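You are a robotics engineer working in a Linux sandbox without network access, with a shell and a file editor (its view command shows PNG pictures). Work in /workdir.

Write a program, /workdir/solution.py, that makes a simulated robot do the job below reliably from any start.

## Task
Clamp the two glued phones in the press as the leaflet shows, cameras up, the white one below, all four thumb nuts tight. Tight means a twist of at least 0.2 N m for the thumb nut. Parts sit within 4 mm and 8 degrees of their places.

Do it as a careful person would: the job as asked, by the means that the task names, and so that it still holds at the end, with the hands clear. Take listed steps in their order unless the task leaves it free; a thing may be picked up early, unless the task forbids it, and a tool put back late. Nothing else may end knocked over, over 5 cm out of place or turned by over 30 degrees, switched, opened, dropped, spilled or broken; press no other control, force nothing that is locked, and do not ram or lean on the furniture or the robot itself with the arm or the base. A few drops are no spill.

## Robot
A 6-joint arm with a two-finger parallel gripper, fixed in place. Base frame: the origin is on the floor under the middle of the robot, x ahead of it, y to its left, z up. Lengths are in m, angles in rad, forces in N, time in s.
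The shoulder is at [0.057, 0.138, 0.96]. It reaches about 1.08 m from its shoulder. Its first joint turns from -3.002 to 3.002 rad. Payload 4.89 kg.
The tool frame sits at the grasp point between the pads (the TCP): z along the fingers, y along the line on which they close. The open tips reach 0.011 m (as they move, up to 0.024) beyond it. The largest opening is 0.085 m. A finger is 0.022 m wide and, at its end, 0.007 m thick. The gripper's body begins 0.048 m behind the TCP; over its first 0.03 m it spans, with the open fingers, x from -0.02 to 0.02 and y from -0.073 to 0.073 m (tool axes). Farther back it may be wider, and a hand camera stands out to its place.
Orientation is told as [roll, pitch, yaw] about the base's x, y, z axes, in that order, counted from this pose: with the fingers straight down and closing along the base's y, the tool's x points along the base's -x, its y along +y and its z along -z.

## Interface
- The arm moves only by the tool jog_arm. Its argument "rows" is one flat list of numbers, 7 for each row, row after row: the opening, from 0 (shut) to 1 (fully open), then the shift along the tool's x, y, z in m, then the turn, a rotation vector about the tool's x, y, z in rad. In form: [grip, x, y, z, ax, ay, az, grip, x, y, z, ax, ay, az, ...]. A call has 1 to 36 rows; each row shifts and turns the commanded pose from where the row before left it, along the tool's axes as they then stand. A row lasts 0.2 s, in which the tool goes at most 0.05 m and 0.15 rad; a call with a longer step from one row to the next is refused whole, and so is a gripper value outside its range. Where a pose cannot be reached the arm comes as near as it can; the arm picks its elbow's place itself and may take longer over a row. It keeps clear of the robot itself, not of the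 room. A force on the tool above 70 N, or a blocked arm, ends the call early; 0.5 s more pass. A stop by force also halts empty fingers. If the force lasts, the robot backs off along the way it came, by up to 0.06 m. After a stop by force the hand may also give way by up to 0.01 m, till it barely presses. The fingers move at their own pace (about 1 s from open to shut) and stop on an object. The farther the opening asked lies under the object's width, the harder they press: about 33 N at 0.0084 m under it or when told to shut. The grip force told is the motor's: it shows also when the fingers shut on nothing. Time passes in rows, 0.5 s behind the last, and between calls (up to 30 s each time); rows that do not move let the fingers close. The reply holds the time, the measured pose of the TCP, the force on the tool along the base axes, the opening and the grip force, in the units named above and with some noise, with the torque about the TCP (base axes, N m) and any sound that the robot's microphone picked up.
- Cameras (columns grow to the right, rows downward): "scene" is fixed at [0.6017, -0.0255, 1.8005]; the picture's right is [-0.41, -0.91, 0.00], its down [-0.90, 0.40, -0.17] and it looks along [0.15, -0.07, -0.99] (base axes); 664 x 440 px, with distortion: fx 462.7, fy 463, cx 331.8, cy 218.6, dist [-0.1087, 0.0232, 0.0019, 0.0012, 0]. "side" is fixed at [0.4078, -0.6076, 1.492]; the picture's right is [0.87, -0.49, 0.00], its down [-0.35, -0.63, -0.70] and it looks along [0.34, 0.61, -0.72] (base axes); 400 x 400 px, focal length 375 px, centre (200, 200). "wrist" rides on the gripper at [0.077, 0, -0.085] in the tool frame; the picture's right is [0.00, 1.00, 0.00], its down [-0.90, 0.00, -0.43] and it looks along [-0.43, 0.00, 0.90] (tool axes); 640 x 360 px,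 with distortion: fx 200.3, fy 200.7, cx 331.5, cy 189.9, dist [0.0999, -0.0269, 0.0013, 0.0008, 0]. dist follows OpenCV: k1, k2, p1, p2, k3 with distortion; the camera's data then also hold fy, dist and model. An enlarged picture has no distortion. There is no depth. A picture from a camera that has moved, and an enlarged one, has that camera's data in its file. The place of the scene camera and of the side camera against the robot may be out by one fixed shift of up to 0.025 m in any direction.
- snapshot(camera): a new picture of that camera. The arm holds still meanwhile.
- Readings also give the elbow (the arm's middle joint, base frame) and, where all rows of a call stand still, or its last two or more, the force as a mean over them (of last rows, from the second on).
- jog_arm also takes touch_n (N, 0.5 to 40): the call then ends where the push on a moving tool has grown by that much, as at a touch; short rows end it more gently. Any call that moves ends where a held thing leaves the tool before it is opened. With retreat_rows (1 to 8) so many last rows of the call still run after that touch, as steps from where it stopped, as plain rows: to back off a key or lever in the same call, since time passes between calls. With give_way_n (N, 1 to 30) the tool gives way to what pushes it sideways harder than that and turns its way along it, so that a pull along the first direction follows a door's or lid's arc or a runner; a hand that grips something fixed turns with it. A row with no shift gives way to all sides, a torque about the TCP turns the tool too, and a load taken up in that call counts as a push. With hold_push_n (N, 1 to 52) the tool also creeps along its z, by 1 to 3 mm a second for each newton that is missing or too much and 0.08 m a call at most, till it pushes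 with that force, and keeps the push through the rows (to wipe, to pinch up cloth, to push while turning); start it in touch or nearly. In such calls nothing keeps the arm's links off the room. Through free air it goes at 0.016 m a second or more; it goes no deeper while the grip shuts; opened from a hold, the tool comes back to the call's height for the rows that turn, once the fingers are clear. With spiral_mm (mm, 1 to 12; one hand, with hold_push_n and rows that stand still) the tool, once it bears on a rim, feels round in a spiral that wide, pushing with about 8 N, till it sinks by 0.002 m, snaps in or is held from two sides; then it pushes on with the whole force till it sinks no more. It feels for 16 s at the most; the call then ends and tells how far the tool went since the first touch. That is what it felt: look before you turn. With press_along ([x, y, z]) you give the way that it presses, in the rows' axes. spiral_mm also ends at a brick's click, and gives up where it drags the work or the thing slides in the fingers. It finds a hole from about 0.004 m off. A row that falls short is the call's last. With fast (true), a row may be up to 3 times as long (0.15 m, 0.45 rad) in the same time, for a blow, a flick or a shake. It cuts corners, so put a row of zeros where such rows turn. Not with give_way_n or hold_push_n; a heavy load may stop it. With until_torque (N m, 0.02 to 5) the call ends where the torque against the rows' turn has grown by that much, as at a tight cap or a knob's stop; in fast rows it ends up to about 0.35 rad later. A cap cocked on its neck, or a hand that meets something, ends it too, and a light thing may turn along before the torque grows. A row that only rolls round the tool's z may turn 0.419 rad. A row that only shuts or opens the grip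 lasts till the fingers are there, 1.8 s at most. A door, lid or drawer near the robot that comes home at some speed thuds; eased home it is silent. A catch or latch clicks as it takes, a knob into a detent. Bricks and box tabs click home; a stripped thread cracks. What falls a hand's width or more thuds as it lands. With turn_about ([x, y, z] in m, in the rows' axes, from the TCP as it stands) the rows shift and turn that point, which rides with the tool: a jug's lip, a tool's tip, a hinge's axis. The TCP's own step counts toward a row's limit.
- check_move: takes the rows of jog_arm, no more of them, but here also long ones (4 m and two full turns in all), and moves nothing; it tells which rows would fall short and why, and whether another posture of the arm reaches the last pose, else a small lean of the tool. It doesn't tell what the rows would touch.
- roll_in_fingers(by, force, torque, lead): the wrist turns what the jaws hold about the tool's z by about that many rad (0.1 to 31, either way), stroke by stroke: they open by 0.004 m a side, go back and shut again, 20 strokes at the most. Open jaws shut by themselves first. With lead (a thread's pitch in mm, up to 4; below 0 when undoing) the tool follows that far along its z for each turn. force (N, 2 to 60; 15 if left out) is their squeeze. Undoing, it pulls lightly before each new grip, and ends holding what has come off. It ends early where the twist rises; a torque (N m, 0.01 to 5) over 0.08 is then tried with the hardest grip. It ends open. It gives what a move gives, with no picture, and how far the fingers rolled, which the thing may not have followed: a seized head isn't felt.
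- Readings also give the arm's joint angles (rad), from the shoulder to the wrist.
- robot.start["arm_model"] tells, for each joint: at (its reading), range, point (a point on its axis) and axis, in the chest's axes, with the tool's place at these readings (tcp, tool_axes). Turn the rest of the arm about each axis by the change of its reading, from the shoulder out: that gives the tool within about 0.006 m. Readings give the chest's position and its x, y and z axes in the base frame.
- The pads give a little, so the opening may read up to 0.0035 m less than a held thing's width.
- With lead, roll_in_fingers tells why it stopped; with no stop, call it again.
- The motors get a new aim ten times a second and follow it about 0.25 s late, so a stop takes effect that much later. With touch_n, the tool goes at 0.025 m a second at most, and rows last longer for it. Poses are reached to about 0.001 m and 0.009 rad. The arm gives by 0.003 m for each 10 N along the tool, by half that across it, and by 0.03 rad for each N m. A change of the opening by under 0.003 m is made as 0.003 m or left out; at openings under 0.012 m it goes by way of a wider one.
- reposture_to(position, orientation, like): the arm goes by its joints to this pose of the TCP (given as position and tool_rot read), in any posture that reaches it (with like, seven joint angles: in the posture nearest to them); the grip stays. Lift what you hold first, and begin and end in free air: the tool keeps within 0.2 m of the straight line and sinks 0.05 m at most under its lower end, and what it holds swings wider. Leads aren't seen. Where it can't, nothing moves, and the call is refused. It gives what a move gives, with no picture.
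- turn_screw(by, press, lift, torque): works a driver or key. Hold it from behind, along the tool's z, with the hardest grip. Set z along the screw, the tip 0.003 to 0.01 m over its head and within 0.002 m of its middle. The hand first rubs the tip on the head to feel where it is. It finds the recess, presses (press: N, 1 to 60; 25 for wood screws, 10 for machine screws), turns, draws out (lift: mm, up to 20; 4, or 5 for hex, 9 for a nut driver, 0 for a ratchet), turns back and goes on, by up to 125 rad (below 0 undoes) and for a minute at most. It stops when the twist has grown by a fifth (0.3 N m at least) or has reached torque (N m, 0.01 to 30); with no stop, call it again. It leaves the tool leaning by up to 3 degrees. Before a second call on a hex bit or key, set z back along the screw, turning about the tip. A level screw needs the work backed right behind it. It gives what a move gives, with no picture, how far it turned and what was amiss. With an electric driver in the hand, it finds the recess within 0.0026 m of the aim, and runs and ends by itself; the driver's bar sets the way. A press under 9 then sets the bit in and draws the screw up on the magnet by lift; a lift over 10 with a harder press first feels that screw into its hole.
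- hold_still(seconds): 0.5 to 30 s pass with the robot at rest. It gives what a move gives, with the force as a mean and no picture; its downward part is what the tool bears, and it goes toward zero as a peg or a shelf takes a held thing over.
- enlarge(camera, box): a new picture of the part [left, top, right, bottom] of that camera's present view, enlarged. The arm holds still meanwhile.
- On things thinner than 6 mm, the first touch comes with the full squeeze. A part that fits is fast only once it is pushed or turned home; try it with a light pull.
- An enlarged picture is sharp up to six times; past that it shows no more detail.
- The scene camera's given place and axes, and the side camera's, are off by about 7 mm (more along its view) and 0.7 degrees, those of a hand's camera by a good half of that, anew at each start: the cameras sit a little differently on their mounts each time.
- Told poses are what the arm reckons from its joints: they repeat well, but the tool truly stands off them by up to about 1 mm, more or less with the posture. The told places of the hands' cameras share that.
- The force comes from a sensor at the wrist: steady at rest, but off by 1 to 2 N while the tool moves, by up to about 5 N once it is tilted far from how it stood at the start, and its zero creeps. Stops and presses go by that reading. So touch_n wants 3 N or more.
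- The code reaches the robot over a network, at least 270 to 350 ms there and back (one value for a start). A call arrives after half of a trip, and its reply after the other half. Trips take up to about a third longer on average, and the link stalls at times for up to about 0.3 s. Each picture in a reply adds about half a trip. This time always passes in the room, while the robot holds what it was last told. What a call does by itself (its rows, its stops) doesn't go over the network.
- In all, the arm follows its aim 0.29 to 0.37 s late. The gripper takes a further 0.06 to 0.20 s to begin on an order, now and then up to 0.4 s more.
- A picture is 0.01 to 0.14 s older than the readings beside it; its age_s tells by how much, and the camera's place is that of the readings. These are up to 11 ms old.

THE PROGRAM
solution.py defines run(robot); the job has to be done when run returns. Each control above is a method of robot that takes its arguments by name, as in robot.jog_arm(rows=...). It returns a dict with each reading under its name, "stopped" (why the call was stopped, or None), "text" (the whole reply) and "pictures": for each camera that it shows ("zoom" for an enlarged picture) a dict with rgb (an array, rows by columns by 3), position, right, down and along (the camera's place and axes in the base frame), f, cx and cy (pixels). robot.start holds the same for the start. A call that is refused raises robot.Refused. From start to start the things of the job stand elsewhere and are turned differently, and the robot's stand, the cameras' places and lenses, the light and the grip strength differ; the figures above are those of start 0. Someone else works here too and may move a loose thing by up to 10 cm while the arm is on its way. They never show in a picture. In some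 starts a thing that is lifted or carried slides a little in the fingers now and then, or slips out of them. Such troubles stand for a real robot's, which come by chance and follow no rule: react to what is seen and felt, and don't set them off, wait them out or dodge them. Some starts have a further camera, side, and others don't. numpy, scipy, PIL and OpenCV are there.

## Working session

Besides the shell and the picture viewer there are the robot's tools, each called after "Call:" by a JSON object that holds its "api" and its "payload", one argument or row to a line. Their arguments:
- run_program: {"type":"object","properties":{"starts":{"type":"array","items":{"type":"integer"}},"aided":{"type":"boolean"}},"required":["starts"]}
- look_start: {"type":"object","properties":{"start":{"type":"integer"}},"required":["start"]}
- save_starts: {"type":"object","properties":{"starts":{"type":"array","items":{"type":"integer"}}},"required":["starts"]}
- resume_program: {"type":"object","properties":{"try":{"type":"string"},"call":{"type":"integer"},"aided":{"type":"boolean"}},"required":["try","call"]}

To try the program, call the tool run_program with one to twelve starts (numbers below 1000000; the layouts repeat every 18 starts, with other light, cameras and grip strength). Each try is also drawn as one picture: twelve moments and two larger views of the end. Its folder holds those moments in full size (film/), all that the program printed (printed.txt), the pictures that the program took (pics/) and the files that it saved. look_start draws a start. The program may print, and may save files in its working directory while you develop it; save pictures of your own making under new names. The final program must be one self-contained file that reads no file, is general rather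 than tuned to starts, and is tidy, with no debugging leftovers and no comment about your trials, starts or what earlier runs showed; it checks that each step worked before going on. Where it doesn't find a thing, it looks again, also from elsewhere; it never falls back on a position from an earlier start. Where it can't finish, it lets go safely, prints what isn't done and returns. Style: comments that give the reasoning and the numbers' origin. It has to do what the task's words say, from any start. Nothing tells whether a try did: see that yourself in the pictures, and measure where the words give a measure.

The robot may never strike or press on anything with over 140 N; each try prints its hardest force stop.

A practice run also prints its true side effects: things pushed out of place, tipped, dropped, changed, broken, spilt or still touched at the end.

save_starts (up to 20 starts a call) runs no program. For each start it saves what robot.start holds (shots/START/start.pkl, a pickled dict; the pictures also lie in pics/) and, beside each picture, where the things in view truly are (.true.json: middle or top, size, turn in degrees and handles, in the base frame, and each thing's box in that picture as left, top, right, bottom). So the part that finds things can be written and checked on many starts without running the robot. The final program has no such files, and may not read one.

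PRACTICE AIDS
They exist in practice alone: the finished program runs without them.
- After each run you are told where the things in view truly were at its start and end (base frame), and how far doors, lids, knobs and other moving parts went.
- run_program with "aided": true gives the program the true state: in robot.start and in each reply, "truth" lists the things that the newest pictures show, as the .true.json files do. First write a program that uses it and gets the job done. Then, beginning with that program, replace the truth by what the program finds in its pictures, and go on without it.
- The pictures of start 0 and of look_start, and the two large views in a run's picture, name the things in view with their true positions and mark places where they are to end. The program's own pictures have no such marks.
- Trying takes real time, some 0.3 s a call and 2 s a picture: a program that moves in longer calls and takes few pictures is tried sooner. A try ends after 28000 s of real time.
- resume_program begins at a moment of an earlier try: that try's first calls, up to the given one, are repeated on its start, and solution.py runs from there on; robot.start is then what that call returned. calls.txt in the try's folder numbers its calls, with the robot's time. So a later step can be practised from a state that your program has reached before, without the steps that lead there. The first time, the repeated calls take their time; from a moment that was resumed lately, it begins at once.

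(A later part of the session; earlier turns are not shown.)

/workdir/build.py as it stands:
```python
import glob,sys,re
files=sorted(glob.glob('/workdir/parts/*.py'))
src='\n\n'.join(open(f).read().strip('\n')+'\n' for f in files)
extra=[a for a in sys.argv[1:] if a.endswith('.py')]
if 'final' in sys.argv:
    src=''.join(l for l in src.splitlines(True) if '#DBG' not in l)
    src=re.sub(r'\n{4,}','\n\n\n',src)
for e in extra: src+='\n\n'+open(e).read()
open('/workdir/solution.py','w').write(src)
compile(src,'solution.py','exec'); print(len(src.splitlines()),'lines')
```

```bash
cd /workdir && ls runs | tr '\n' ' ' && for d in runs/012_start*; do echo "== $d"; grep -n -B7 -A1 -E "insert short ([4-9]|[1-9][0-9])\.[0-9]" $d/log.txt | cut -c1-210 | head -44; done | head -150
```

```text
002_start0 003_start0 004_start0 005_start0 006_start0 007_start0 008_start0 009_start1 009_start2 009_start3 009_start4 009_start5 009_start6 010_start0 010_start1 011_start0 012_start12 012_start14 012_start16 012_start17 012_start2 012_start3 012_start4 012_start5 012_start6 012_start7 012_start8 012_start9 013_start4 == runs/012_start12
111- 239.0   pose of 2 cost 11.0 gap 2.9 beyond -65 yaw/lean -90.0 [ -0. -15.   0.] spare 0.244 j6 1.37
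112- 242.1 held silicone pad 0.97 [-0.3  0.2 -0.4] [ 0.  -0.3  0.1]
113- 242.1   steady 0.95 [-0.4  0.2 -0.1] [ 0.  -0.4  0.1] s025
114- 242.1   pose of 2 cost 11.1 gap 2.8 beyond -65 yaw/lean -90.0 [ -0. -15.   0.] spare 0.244 j6 1.37
115- 244.5 settle [-0.15  1.18  3.76]
116- 247.2 settle [0.12 0.83 0.2 ]
117- 249.8 settle [ 0.07 -0.15  0.7 ]
118: 251.3 insert short 42.2 stopped in row 4: the force on the tool changed by as much as was asked; the commanded pose now lies on the row's line, as far along as the tool got [1.1, -0.1, 4.1] 0.0547
119- 251.3   pose of 2 cost 11.1 gap 2.8 beyond -65 yaw/lean -90.0 [ -0. -15.   0.] spare 0.244 j6 1.37
120- 254.0 held silicone pad 0.95 [ 0.2  0.  -0.6] [-0.  -2.7  0. ]
121- 254.0   steady 0.6 [0.5 0.3 0. ] [-0.  -0.3 -0.6] s026
122- 254.0   pose of 2 cost 9.2 gap 2.7 beyond -65 yaw/lean -90.0 [ -0. -12.   0.] spare 0.244 j6 1.35
123- 256.4 settle [-0.15  0.57  2.19]
124- 259.1 settle [-0.    0.12  0.34]
125: 260.5 insert short 43.6 stopped in row 3: the force on the tool changed by as much as was asked; the commanded pose now lies on the row's line, as far along as the tool got [1.0, -0.2, 4.4] 0.0547
126- 260.5   pose of 2 cost 9.2 gap 2.7 beyond -65 yaw/lean -90.0 [ -0. -12.   0.] spare 0.244 j6 1.35
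127- 263.1 held silicone pad 0.97 [ 0.  -0.  -0.1] [ 0.  -0.6  0. ]
128- 263.1   steady 0.97 [-0.  -0.1 -0. ] [ 0.  -0.6  0. ] s027
129- 263.1   pose of 2 cost 8.8 gap 2.7 beyond -65 yaw/lean -90.0 [ -0. -11.   0.] spare 0.244 j6 1.35
130- 265.5 settle [-0.22  1.03  3.1 ]
131- 268.2 settle [-0.02  0.38 -0.45]
132: 269.5 insert short 44.1 stopped in row 3: the force on the tool changed by as much as was asked; the commanded pose now lies on the row's line, as far along as the tool got [0.6, -0.4, 4.9] 0.0547
133- 269.5   pose of 2 cost 8.8 gap 2.7 beyond -65 yaw/lean -90.0 [ -0. -11.   0.] spare 0.244 j6 1.35
134- 272.2 held silicone pad 0.97 [ 0.   0.  -0.2] [-0.  -0.7 -0. ]
135- 272.2   steady 0.97 [ 0.   0.  -0.1] [ 0.  -0.6 -0. ] s028
136- 272.2   pose of 2 cost 8.3 gap 2.8 beyond -65 yaw/lean -90.0 [ -0. -11.   0.] spare 0.244 j6 1.35
137- 274.6 settle [0.43 0.26 2.46]
138- 277.3 settle [0.33 0.09 0.54]
139: 278.7 insert short 43.6 stopped in row 3: the force on the tool changed by as much as was asked; the commanded pose now lies on the row's line, as far along as the tool got [-0.1, -0.1, 5.6] 0.0547
140- 280.2   pose of 24 cost -7.9 gap 23.5 beyond -145 yaw/lean -90.0 [ -0. -11.   0.] spare 0.354 j6 1.04
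== runs/012_start14
134- 302.1 sight buffer sleeve 1.0 [ 0.1 -0.2  0. ] [0. 0. 0.] s030
135- 307.7 gripped 0.0168 [ 0.3 -0.1 26.7] [-127.1 -127.5    0.3] [-0.4, 0.0, 0.5]
136- 309.9   pose of 33 cost 9.9 gap 2.3 beyond -27 yaw/lean -100.0 [-0. -0.  0.] spare 0.086 j6 1.37
137- 312.9 held buffer sleeve 0.85 [ 0.1 -0.2 -0.4] [ 0.  -0.7  0. ]
138- 312.9   steady 0.88 [-0.2 -0.2 -0. ] [ 0.  -0.1  0. ] s031
139- 312.9   pose of 33 cost 10.1 gap 2.3 beyond -27 yaw/lean -100.0 [-0. -0.  0.] spare 0.086 j6 1.37
140- 315.5 settle [-0.21  0.24  0.12]
141: 317.3 insert short 23.4 stopped in row 5: the force on the tool changed by as much as was asked; the commanded pose now lies on the row's line, as far along as the tool got [-0.5, -0.5, 0.8] 0.0164
142- 317.3   pose of 33 cost 10.1 gap 2.3 beyond -27 yaw/lean -100.0 [-0. -0.  0.] spare 0.086 j6 1.37
143- 320.2 held buffer sleeve 0.89 [ 0.2 -0.  -0.3] [ 0.  -0.7  0. ]
144- 320.2   steady 0.9 [-0. -0. -0.] [ 0.  -0.1 -0. ] s032
145- 320.2   pose of 33 cost 10.1 gap 2.3 beyond -27 yaw/lean -100.0 [-0. -0.  0.] spare 0.086 j6 1.37
146- 322.8 settle [-0.12  0.22  0.13]
147: 324.6 insert short 23.3 stopped in row 5: the force on the tool changed by as much as was asked; the commanded pose now lies on the row's line, as far along as the tool got [-0.7, -0.4, 0.4] 0.0164
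148- 324.6   pose of 33 cost 10.1 gap 2.3 beyond -27 yaw/lean -100.0 [-0. -0.  0.] spare 0.086 j6 1.37
149- 327.4 held buffer sleeve 0.9 [ 0.2  0.  -0.4] [ 0.  -0.6 -0. ]
150- 327.4   steady 0.9 [-0.  0. -0.] [ 0. -0. -0.] s033
151- 327.4   pose of 33 cost 10.1 gap 2.2 beyond -27 yaw/lean -100.0 [-0.  0.  0.] spare 0.086 j6 1.37
152- 329.9 settle [-0.01  0.2   0.24]
153: 331.7 insert short 23.5 stopped in row 5: the force on the tool changed by as much as was asked; the commanded pose now lies on the row's line, as far along as the tool got [-0.6, -0.3, 0.9] 0.0164
154- 331.7   pose of 33 cost 10.1 gap 2.2 beyond -27 yaw/lean -100.0 [-0.  0.  0.] spare 0.086 j6 1.37
155- 334.5 held buffer sleeve 0.9 [ 0.2  0.  -0.4] [ 0.1 -0.5  0. ]
156- 334.5   steady 0.9 [-0.  0. -0.] [ 0. -0.  0.] s034
157- 334.5   pose of 33 cost 10.1 gap 2.2 beyond -27 yaw/lean -100.0 [-0.  0.  0.] spare 0.086 j6 1.36
158- 337.1 settle [ 0.19 -0.11 -0.55]
159: 339.0 insert short 23.8 stopped in row 5: the force on the tool changed by as much as was asked; the commanded pose now lies on the row's line, as far along as the tool got [-1.1, -0.1, 0.4] 0.0164
160- 340.6   pose of 264 cost -8.0 gap 66.3 beyond 0 yaw/lean -120.0 [-0.  0.  0.] spare 0.155 j6 1.44
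--
168- 370.3   pose of 33 cost 10.1 gap 2.1 beyond -26 yaw/lean 60.0 [-0. -0.  0.] spare 0.087 j6 -1.43
169- 373.9 held buffer sleeve 0.87 [-0.5 -0.2 -0.2] [-0.  -0.3 -0. ]
170- 373.9   steady 0.87 [-0.6 -0.2 -0. ] [-0. -0.  0.] s037
171- 373.9   pose of 33 cost 10.3 gap 2.1 beyond -27 yaw/lean 60.0 [-0. -0.  0.] spare 0.087 j6 -1.43
172- 376.4 settle [-0.93  0.3   0.23]
173- 379.2 settle [-0.28 -0.37 -0.27]
174- 381.9 settle [-0.28 -0.37 -0.27]
175: 386.1 insert short 24.1 stopped in row 5: the force on the tool changed by as much as was asked; the commanded pose now lies on the row's line, as far along as the tool got [-0.5, 0.3, -0.4] 0.0168
176- 386.1   pose of 33 cost 10.3 gap 2.1 beyond -27 yaw/lean 60.0 [-0. -0.  0.] spare 0.087 j6 -1.43
== runs/012_start16
== runs/012_start17
== runs/012_start2
86- 171.3 gripped 0.0544 [-0.1 -0.3 22.2] [  -0.4 -179.9   -0.6] [-0.2, 0.0, 0.7]
87- 173.7   pose of 2 cost 6.7 gap 1.7 beyond -64 yaw/lean 90.0 [ 0. -0.  0.] spare 0.245 j6 -1.74
88- 176.1 held silicone pad 0.95 [0.2 0.5 0.1] [ 0.  -0.3 -0.2]
89- 176.1   steady 0.94 [0.2 0.5 0. ] [ 0.  -0.2 -0.1] s021
90- 176.1   pose of 2 cost 6.6 gap 1.7 beyond -64 yaw/lean 90.0 [0. 0. 0.] spare 0.244 j6 -1.74
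91- 178.5 settle [ 0.62  1.13 -0.21]
92- 181.3 settle [0.02 0.13 0.29]
93: 183.9 insert short 52.7 stopped in row 9: the force on the tool changed by as much as was asked; the commanded pose now lies on the row's line, as far along as the tool got [0.3, -0.6, -0.5] 0.0544
94- 183.9   pose of 2 cost 6.6 gap 1.7 beyond -64 yaw/lean 90.0 [0. 0. 0.] spare 0.244 j6 -1.74
95- 186.8 held silicone pad 0.95 [ 0. -0.  0.] [ 0.  -0.1  0. ]
96- 186.8   steady 0.95 [ 0. -0.  0.] [ 0.  -0.1 -0. ] s022
97- 186.8   pose of 2 cost 6.6 gap 1.7 beyond -64 yaw/lean 90.0 [0. 0. 0.] spare 0.244 j6 -1.74
98- 189.4 settle [ 0.02  0.13 -0.22]
99: 192.1 insert short 52.8 stopped in row 9: the force on the tool changed by as much as was asked; the commanded pose now lies on the row's line, as far along as the tool got [0.8, 0.1, -0.4] 0.0544
100- 192.1   pose of 2 cost 6.6 gap 1.7 beyond -64 yaw/lean 90.0 [0. 0. 0.] spare 0.244 j6 -1.74
101- 195.2 held silicone pad 0.94 [-0.  0.  0.] [ 0. -0. -0.]
102- 195.2   steady 0.94 [-0.  0.  0.] [ 0. -0.  0.] s023
103- 195.2   pose of 2 cost 6.6 gap 1.7 beyond -64 yaw/lean 90.0 [0. 0. 0.] spare 0.244 j6 -1.74
104- 197.7 settle [-0.29 -0.05 -0.23]
105: 200.4 insert short 52.1 stopped in row 9: the force on the tool changed by as much as was asked; the commanded pose now lies on the row's line, as far along as the tool got [-0.6, -0.9, 0.1] 0.0544
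106- 200.4   pose of 2 cost 6.6 gap 1.7 beyond -64 yaw/lean 90.0 [0. 0. 0.] spare 0.244 j6 -1.74
107- 203.3 held silicone pad 0.93 [-0. -0.  0.] [0. 0. 0.]
108- 203.3   steady 0.93 [-0. -0.  0.] [0. 0. 0.] s024
109- 203.3   pose of 2 cost 6.6 gap 1.7 beyond -64 yaw/lean 90.0 [0. 0. 0.] spare 0.244 j6 -1.74
110- 205.9 settle [0.54 0.14 0.67]
111- 208.6 settle [0.44 0.04 0.57]
112: 211.4 insert short 50.7 stopped in row 10: the force on the tool changed by as much as was asked; the commanded pose now lies on the row's line, as far along as the tool got [-0.4, -0.2, -0.4] 0.0544
113- 213.2   pose of 24 cost -7.9 gap 57.2 beyond -78 yaw/lean 90.0 [0. 0. 0.] spare 0.375 j6 -1.47
--
119- 227.9 sight silicone pad 0.99 [-0.2 -0.1  0.3] [0. 0. 0.] s026
120- 234.0 gripped 0.0544 [-0.2  0.3 22.3] [1.000e-01 1.799e+02 2.000e-01] [0.1, -0.2, 2.7]
121- 236.4   pose of 2 cost 6.3 gap 2.0 beyond -65 yaw/lean 90.0 [0. 0. 0.] spare 0.246 j6 -1.74
122- 239.0 held silicone pad 0.93 [-0.5  0.6  0.1] [ 0.  -0.2 -0.1]
123- 239.0   steady 0.94 [-0.4  0.5  0. ] [ 0.  -0.1 -0.1] s027
124- 239.0   pose of 2 cost 6.2 gap 2.0 beyond -64 yaw/lean 90.0 [0. 0. 0.] spare 0.246 j6 -1.74
125- 241.6 settle [-0.43 -0.13  0.37]
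126: 244.3 insert short 51.4 stopped in row 10: the force on the tool changed by as much as was asked; the commanded pose now lies on the row's line, as far along as the tool got [-0.1, -1.0, -0.2] 0.0548
127- 244.3   pose of 2 cost 6.2 gap 2.0 beyond -64 yaw/lean 90.0 [0. 0. 0.] spare 0.246 j6 -1.74
128- 247.3 held silicone pad 0.94 [-0.  -0.   0.1] [-0.  -0.1  0. ]
129- 247.3   steady 0.93 [-0. -0.  0.] [-0. -0.  0.] s028
130- 247.3   pose of 2 cost 6.2 gap 2.0 beyond -64 yaw/lean 90.0 [0. 0. 0.] spare 0.246 j6 -1.74
131- 249.9 settle [ 0.15 -0.41 -0.05]
132: 252.6 insert short 51.0 stopped in row 9: the force on the tool changed by as much as was asked; the commanded pose now lies on the row's line, as far along as the tool got [-0.2, -0.8, -0.5] 0.0548
133- 252.6   pose of 2 cost 6.2 gap 2.0 beyond -64 yaw/lean 90.0 [0. 0. 0.] spare 0.246 j6 -1.74
== runs/012_start3
31-  56.2 sight stop pin 0.62 [-0.   0.8 -0.1] [0. 0. 0.] s006
32-  61.8 gripped 0.0101 [ 0.1 -0.2 60.6] [ 1.273e+02  1.271e+02 -1.000e-01] [0.2, -0.6, 0.4]
33-  64.0   pose of 33 cost 0.1 gap 11.5 beyond -93 yaw/lean -0.0 [-0.  0.  0.] spare 0.186 j6 -0.33
34-  66.3 held stop pin 0.92 [-1.1 -0.3  0.9] [-0.3 -0.3  0. ]
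35-  66.3   steady 0.91 [-0.4 -0.2 -0. ] [-0.1 -0.   0. ] s007
36-  66.3   pose of 33 cost 0.0 gap 11.3 beyond -93 yaw/lean -0.0 [-0.  0.  0.] spare 0.186 j6 -0.33
37-  69.2 settle [ 0.42 -0.12 -0.2 ]
38:  71.0 insert short 9.5 stopped in row 5: the force on the tool changed by as much as was asked; the commanded pose now lies on the row's line, as far along as the tool got [-0.7, -0.3, -1.0] 0.0101
39-  71.0   pose of 33 cost 0.0 gap 11.3 beyond -93 yaw/lean -0.0 [-0.  0.  0.] spare 0.186 j6 -0.33
40-  74.5 held stop pin 0.93 [-0.8 -0.   0.9] [-0.1  0.  -0. ]
41-  74.5   steady 0.95 [-0.1 -0.   0. ] [-0.  -0.1 -0. ] s008
42-  74.5   pose of 33 cost 0.0 gap 11.3 beyond -93 yaw/lean -0.0 [-0.  0.  0.] spare 0.186 j6 -0.33
43-  77.4 settle [ 0.41 -0.33 -0.31]
44-  80.2 settle [ 0.31 -0.13 -0.01]
45:  82.1 insert short 9.5 stopped in row 5: the force on the tool changed by as much as was asked; the commanded pose now lies on the row's line, as far along as the tool got [-0.4, 0.2, 0.2] 0.0101
46-  82.1   pose of 33 cost 0.0 gap 11.3 beyond -93 yaw/lean -0.0 [-0.  0.  0.] spare 0.186 j6 -0.33
== runs/012_start4
== runs/012_start5
== runs/012_start6
== runs/012_start7
98- 217.4   pose of 1 cost 6.1 gap 2.3 beyond -65 yaw/lean 90.0 [0. 0. 0.] spare 0.193 j6 -1.73
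99- 220.0 held green phone 0.86 [ 2.4  0.4 -0.7] [ 0.  -0.4  0. ]
100- 220.0   steady 0.82 [ 0.2  0.5 -0. ] [ 0.   0.2 -0.1] s022
101- 220.0   pose of 1 cost 6.1 gap 2.3 beyond -64 yaw/lean 90.0 [ 0. -0.  0.] spare 0.192 j6 -1.72
102- 222.5 settle [ 0.54  0.03 -0.08]
103- 225.3 settle [-0.3  -0.74  0.42]
104- 228.0 settle [ 0.7  -0.01  0.12]
105: 231.9 insert short 47.1 stopped in row 4: the force on the tool changed by as much as was asked; the commanded pose now lies on the row's line, as far along as the tool got [-0.1, -0.6, -0.7] 0.0573
106- 231.9   pose of 1 cost 6.1 gap 2.3 beyond -64 yaw/lean 90.0 [ 0. -0.  0.] spare 0.192 j6 -1.72
== runs/012_start8
31-  55.4 sight stop pin 0.63 [-0.2  0.2 -0. ] [0. 0. 0.] s006
32-  61.1 gripped 0.0101 [-0.6 -0.6 60.6] [-127.2 -127.2   -0.4] [-0.1, 0.1, 0.2]
33-  63.3   pose of 33 cost 0.1 gap 11.1 beyond -93 yaw/lean -0.0 [0. 0. 0.] spare 0.293 j6 -0.15grep: runs/012_start4/log.txt: No such file or directory
```

```bash
cd /workdir && python3 build.py && cat dev.py t7.py t14.py t11.py mont.py | cut -c1-220 && ls shots/12 shots/12/pics && grep -h "real" runs/012_start3/log.txt | tail -3; nproc; free -g | head -2
```

```text
1414 lines
import glob,json,cv2,numpy as np
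src=''.join(open(f).read() for f in sorted(glob.glob('/workdir/parts/*.py')))
exec(compile(src,'solution','exec'))
def load(f):
    d=json.load(open(f[:-4]+'.json')); d['rgb']=cv2.imread(f)[:,:,::-1].copy(); return d
def draw(view,items,sc=1):
    im=cv2.resize(view.rgb[:,:,::-1].astype(np.uint8),None,fx=sc,fy=sc,interpolation=cv2.INTER_CUBIC)
    c=cv2.resize(view.clear,None,fx=sc,fy=sc,interpolation=cv2.INTER_NEAREST)
    im[c==0,1]=np.minimum(im[c==0,1].astype(int)+40,255)
    for kind,fr,txt in items:
        P,N=contour(view,kind,fr);uv=(view.project(apply(fr,P))+.5)*sc-.5
        for u in uv: cv2.circle(im,(int(round(u[0])),int(round(u[1]))),1 if sc>1 else 0,(255,0,255),-1)
        if txt: cv2.putText(im,txt,tuple(int(a) for a in np.clip(uv.mean(0),10,2000)),0,.45,(0,255,255),1)
    return im
def tile(ims,cols):
    h=max(i.shape[0] for i in ims);w=max(i.shape[1] for i in ims)
    M=np.zeros(((len(ims)+cols-1)//cols*h,cols*w,3),np.uint8)
    for k,i in enumerate(ims): M[k//cols*h:k//cols*h+i.shape[0],k%cols*w:k%cols*w+i.shape[1]]=i
    return M
from dev import *
import collections
REF=np.array([60,84,113.])
def logs(c):
    l=np.log(np.asarray(c,float)+6); return np.stack([l[...,0]-l[...,1],l[...,1]-l[...,2],l.mean(-1)],-1)
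def matcol(rgb):
    L=logs(rgb);m=(L[...,0]<-.17)&(L[...,0]>-.6)&(L[...,1]<-.14)&(L[...,1]>-.6)
    return np.median(rgb[m],0)
K={'silicone pad':PAD,'press plate':PLATE,'buffer sleeve':SLEEVE,'thumb nut':NUT,'stop pin':PIN}
def things(i):
    T=json.load(open(f'shots/{i}/pics/000_scene.true.json'))['things'];out=[];ph=[WHITE,GREEN]
    for t in T:
        k=ph.pop(0) if 'phone' in t['name'] else K.get(t['name'])
        if k: out.append((k,flat(*t['centre'][:2],t['foot_top_z'][0],t['yaw']*DEG),t))
    return out
if __name__=='__main__':
  S=collections.defaultdict(list)
  for i in range(18):
    p=load(f'shots/{i}/pics/000_scene.png');rgb=p['rgb'].astype(float);m=matcol(rgb);rgb=rgb*REF/m;S['mat raw'].append(logs(m))
    for k,F,t in things(i):
        if 'box' not in t or k is PIN: continue
        l,tp,r,b=t['box'];cx,cy=(l+r)//2,(tp+b)//2
        if k.round:
            px=rgb[tp:b,l:r].reshape(-1,3);L=logs(px);c=np.median(L[L[:,1]>np.percentile(L[:,1],70)],0)
        else: c=np.median(logs(rgb[cy-6:cy+6,cx-6:cx+6].reshape(-1,3)),0)
        S['scene '+k.name].append(c)
  for i in range(1,7):
    fs=sorted(glob.glob(f'runs/009_start{i}/pics/*zoom.png'))[4:];m=matcol(load(fs[-1])['rgb'].astype(float));S['wrist mat raw'].append(logs(m))
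    for f in fs:
        p=load(f);p['rgb']=p['rgb']*REF/m;v=View(p,np.eye(4));S['wrist mat'].append(logs(matcol(p['rgb'])))
        for k,F,t in things(i):
            pts=ring(k.size[1]*.35,k.size[2] if k is not PLATE else .006)
            if not v.sees(v.project(apply(F,pts))).all(): continue
            G,q=fit(v,k,F,[.01,.01,0,0,0,0 if k.round else .1],grid(x=(-.008,.008,.001),y=(-.008,.008,.001)))
            if q>.5: S['wrist '+k.name].append(logs(v.colour(G,pts)))
            S['q '+k.name].append([q,*(G-F)[:2,3]*1000])
  np.set_printoptions(precision=2,suppress=True,linewidth=200)
  for n in sorted(S): print(n.ljust(22),len(S[n]),*np.percentile(S[n],[0,10,50,90,100],axis=0).T)
exec(open('dev.py').read())
import pickle,time
LEAFLET = Kind("leaflet", "white", in_mm(420, 297, 1), [in_mm((x, 0, 0), (x, 125.5, 269)) for x in (-210, 210)])
ims=[]
for i in range(18):
    st=pickle.load(open(f'shots/{i}/start.pkl','rb'))
    th=json.load(open(glob.glob(f'shots/{i}/pics/*scene*.true.json')[0]))['things']
    pins=[t for t in th if t['name']=='stop pin']
    yaw=pins[0]['yaw']*DEG; c=np.mean([p['centre'] for p in pins],0)
    press=flat(c[0],c[1],.73,yaw)@flat(.195,-.105,0)
    v=View(st['pictures']['scene'],np.eye(4))
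    mat=mat_pixels(v); v=View(st['pictures']['scene'],np.eye(4),MAT_COLOUR/np.median(v.rgb[mat],0))
    sp=find([v],BASE,press[:3,3],.15,depth=.03)
    if sp:
        s=sp[0][1]
        if s[:2,1]@press[:2,1]<0: s=s@flat(0,0,0,np.pi)
        v.camera=press@inverse(s)@v.camera
    t0=time.time()
    g=press@flat(.05,.2,0)
    fr,sh=fit(v,LEAFLET,g,[.05,.05,.003,0.01,0,.2],grid(x=(-.12,.12,.005),y=(-.07,.07,.004),yaw=(-.35,.35,.02)),g,4*MM)
    print(i,round(sh,2),show(inverse(press)@fr),round(time.time()-t0,1))
    im=draw(v,[(LEAFLET,fr,str(i))],1); c=v.project(apply(press,[.05,.2,.1])).astype(int)
    im=cv2.copyMakeBorder(im,200,200,200,200,0); ims.append(im[c[1]+60:c[1]+340,c[0]+50:c[0]+350])
cv2.imwrite('/tmp/m.png',tile(ims,6))
from t7 import *
import pickle,time
def log(*a): print('   ',*a)
import dev; dev.log=log
class R: pass
for i in (4,6,16,17):
    r=R();r.start=pickle.load(open(f'shots/{i}/start.pkl','rb'));b=Job(r);T=things(i);b.level=.73
    P=[F for k,F,t in T if k is PIN];b.rack=Part(RACK,shifted(P[0],(P[1]-P[0])[:3,3]/2-[0,0,.004]))
    v=View(load(f'shots/{i}/pics/000_scene.png'),np.eye(4));m=mat_pixels(v);g=MAT_COLOUR/np.median(v.rgb[m],0);v=View(load(f'shots/{i}/pics/000_scene.png'),np.eye(4),g)
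    mid=np.mean([F[:3,3] for k,F,t in T],0);f=find([v],BASE,np.r_[mid[:2],.75],.35,depth=.03)
    sp=b.facing_robot(f[0][1]);b.press=flat(*(b.rack.frame@flat(.195,-.105,0))[:2,3],.73,yaw_of(P[0]))
    b.mat=mat_corners([v],sp);b.loose=[Part(k,F) for k,F,t in T];out=[]
    dev.log=lambda *a:out.append(a)
    print(i,round(f[0][0],2),np.round((inverse(b.press)@sp)[:3,3]*1000),np.round(b.mat.ravel()*1000));t=time.time()
    for p in b.loose:
        out.clear();h=b.plan_grasp(p)
        if h is None or -h[2,2]<.999 or float(out[0][2].split()[1])>8: print('    ',p.kind.name,np.round((inverse(b.press)@p.frame)[:2,3],2),*(out[0] if out else ['NONE']))

        if h is None:
            dev.log=log;b.come_down=lambda h:print('HAND',show(inverse(b.press)@h));b.arm.move=lambda *a,**k:None;b.go=lambda *a:None;b.shove(p);dev.log=lambda *a:out.append(a)
import sys,cv2,numpy as np
# mont.py out cols scale files...
out=sys.argv[1];cols=int(sys.argv[2]);sc=float(sys.argv[3])
ims=[cv2.imread(f) for f in sys.argv[4:]]
ims=[cv2.resize(i,None,fx=sc,fy=sc,interpolation=cv2.INTER_CUBIC if sc>1 else cv2.INTER_AREA) for i in ims]
h=max(i.shape[0] for i in ims);w=max(i.shape[1] for i in ims)
rows=(len(ims)+cols-1)//cols
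M=np.zeros((rows*h,cols*w,3),np.uint8)
for k,i in enumerate(ims):
    y,x=k//cols*h,k%cols*w
    M[y:y+i.shape[0],x:x+i.shape[1]]=i
    cv2.putText(M,'/'.join(sys.argv[4+k].split('/')[-3::2]) ,(x+3,y+12),0,0.4,(0,255,255),1)
cv2.imwrite(out,M)
shots/12:
pics
start.pkl

shots/12/pics:
000_scene.json
000_scene.png
000_scene.true.json
000_side.json
000_side.png
000_side.true.json
000_wrist.json
000_wrist.png
000_wrist.true.json
 682.7 === mount thumb nut real 1143
 785.1 === mount thumb nut real 1405
 883.6 === mount thumb nut real 1629
2
               total        used        free      shared  buff/cache   available
Mem:               3           0           3           0           0           3
```

```bash
cd /workdir && python3 mont.py /tmp/m1.png 3 0.8 shots/0/pics/000_scene.png shots/4/pics/000_scene.png shots/6/pics/000_scene.png shots/12/pics/000_scene.png shots/14/pics/000_scene.png shots/2/pics/000_scene.png; ls runs/012_start12 | head -60 | tr '\n' ' '
```

```text
calls.txt film film.png gaps.txt log.txt pics printed.txt s001_base.jpg s002_base.jpg s003_base.jpg s004_base.jpg s005_see_stop_pin.jpg s006_see_stop_pin.jpg s007_held_stop_pin.jpg s008_see_stop_pin.jpg s009_see_stop_pin.jpg s010_held_stop_pin.jpg s011_see_silicone_pad.jpg s012_see_silicone_pad.jpg s013_held_silicone_pad.jpg s014_see_white_phone.jpg s015_see_white_phone.jpg s016_held_white_phone.jpg s017_see_silicone_pad.jpg s018_see_silicone_pad.jpg s019_held_silicone_pad.jpg s020_see_green_phone.jpg s021_see_green_phone.jpg s022_held_green_phone.jpg s023_see_silicone_pad.jpg s024_see_silicone_pad.jpg s025_held_silicone_pad.jpg s026_held_silicone_pad.jpg s027_held_silicone_pad.jpg s028_held_silicone_pad.jpg solution.py 
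```

View /tmp/m1.png

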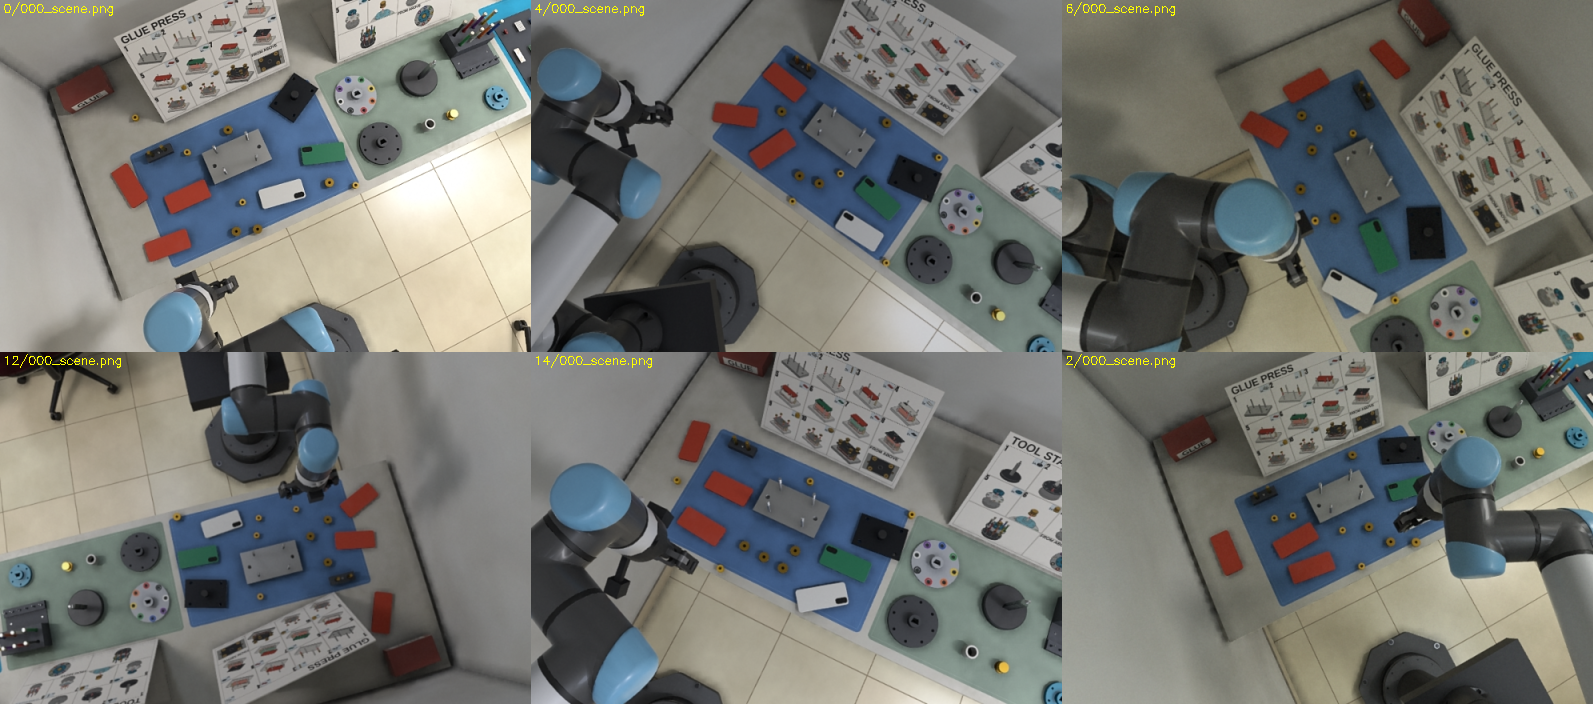

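```bash
cd /workdir && sed -n 96,112p runs/012_start12/log.txt | cut -c1-200; python3 mont.py /tmp/m2.png 2 1 runs/012_start12/s024* runs/012_start12/s025* runs/012_start12/s026* runs/012_start12/s028*
```

```text
 199.9 sight green phone 0.91 [-1.3  0.3  0.1] [0.  0.  0.1] s021
 205.4 gripped 0.0569 [-0.4  0.3 22.1] [-1.799e+02  1.000e-01  3.000e-01] [0.1, 0.0, 1.0]
 207.7   pose of 1 cost 6.2 gap 2.2 beyond -65 yaw/lean 90.0 [ 0. -0.  0.] spare 0.239 j6 -1.89
 210.4 held green phone 0.91 [ 1.3  0.  -0.4] [ 0.  -0.1  0.3]
 210.4   steady 0.85 [-0.7  0.2  0. ] [0.  0.5 0.1] s022
 210.4   pose of 1 cost 6.3 gap 2.2 beyond -65 yaw/lean 90.0 [ 0. -1.  0.] spare 0.238 j6 -1.89
 212.8 settle [-0.49  0.03 -0.61]
 215.4 settle [-0.09  0.03 -0.21]
 219.4 insert short 0.1 stopped in row 14: the force on the tool changed by as much as was asked; the commanded pose now lies on the row's line, as far along as the tool got [-0.1, 0.4, 0.4] 0.0569
 222.8 === mount silicone pad real 343
 222.8   pose of 78 cost 24.5 gap 47.1 beyond 115 yaw/lean -21.0 [  0. -15.   0.] spare 0.048 j6 0.50
 226.2 sight silicone pad 0.86 [-0.1 -0.7  0.2] [0.  0.  0.1] s023
 226.2   pose of 78 cost 24.0 gap 47.1 beyond 115 yaw/lean -21.0 [ -0. -15.   0.] spare 0.047 j6 0.49
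 230.8 sight silicone pad 0.97 [0.5 0.1 0.2] [ 0.  0. -0.] s024
 236.7 gripped 0.0547 [-14.9  -0.   30.2] [ 1.785e+02 -1.000e-01 -2.350e+01] [2.0, 0.6, 1.4]
 239.0   pose of 2 cost 11.0 gap 2.9 beyond -65 yaw/lean -90.0 [ -0. -15.   0.] spare 0.244 j6 1.37
 242.1 held silicone pad 0.97 [-0.3  0.2 -0.4] [ 0.  -0.3  0.1]
```

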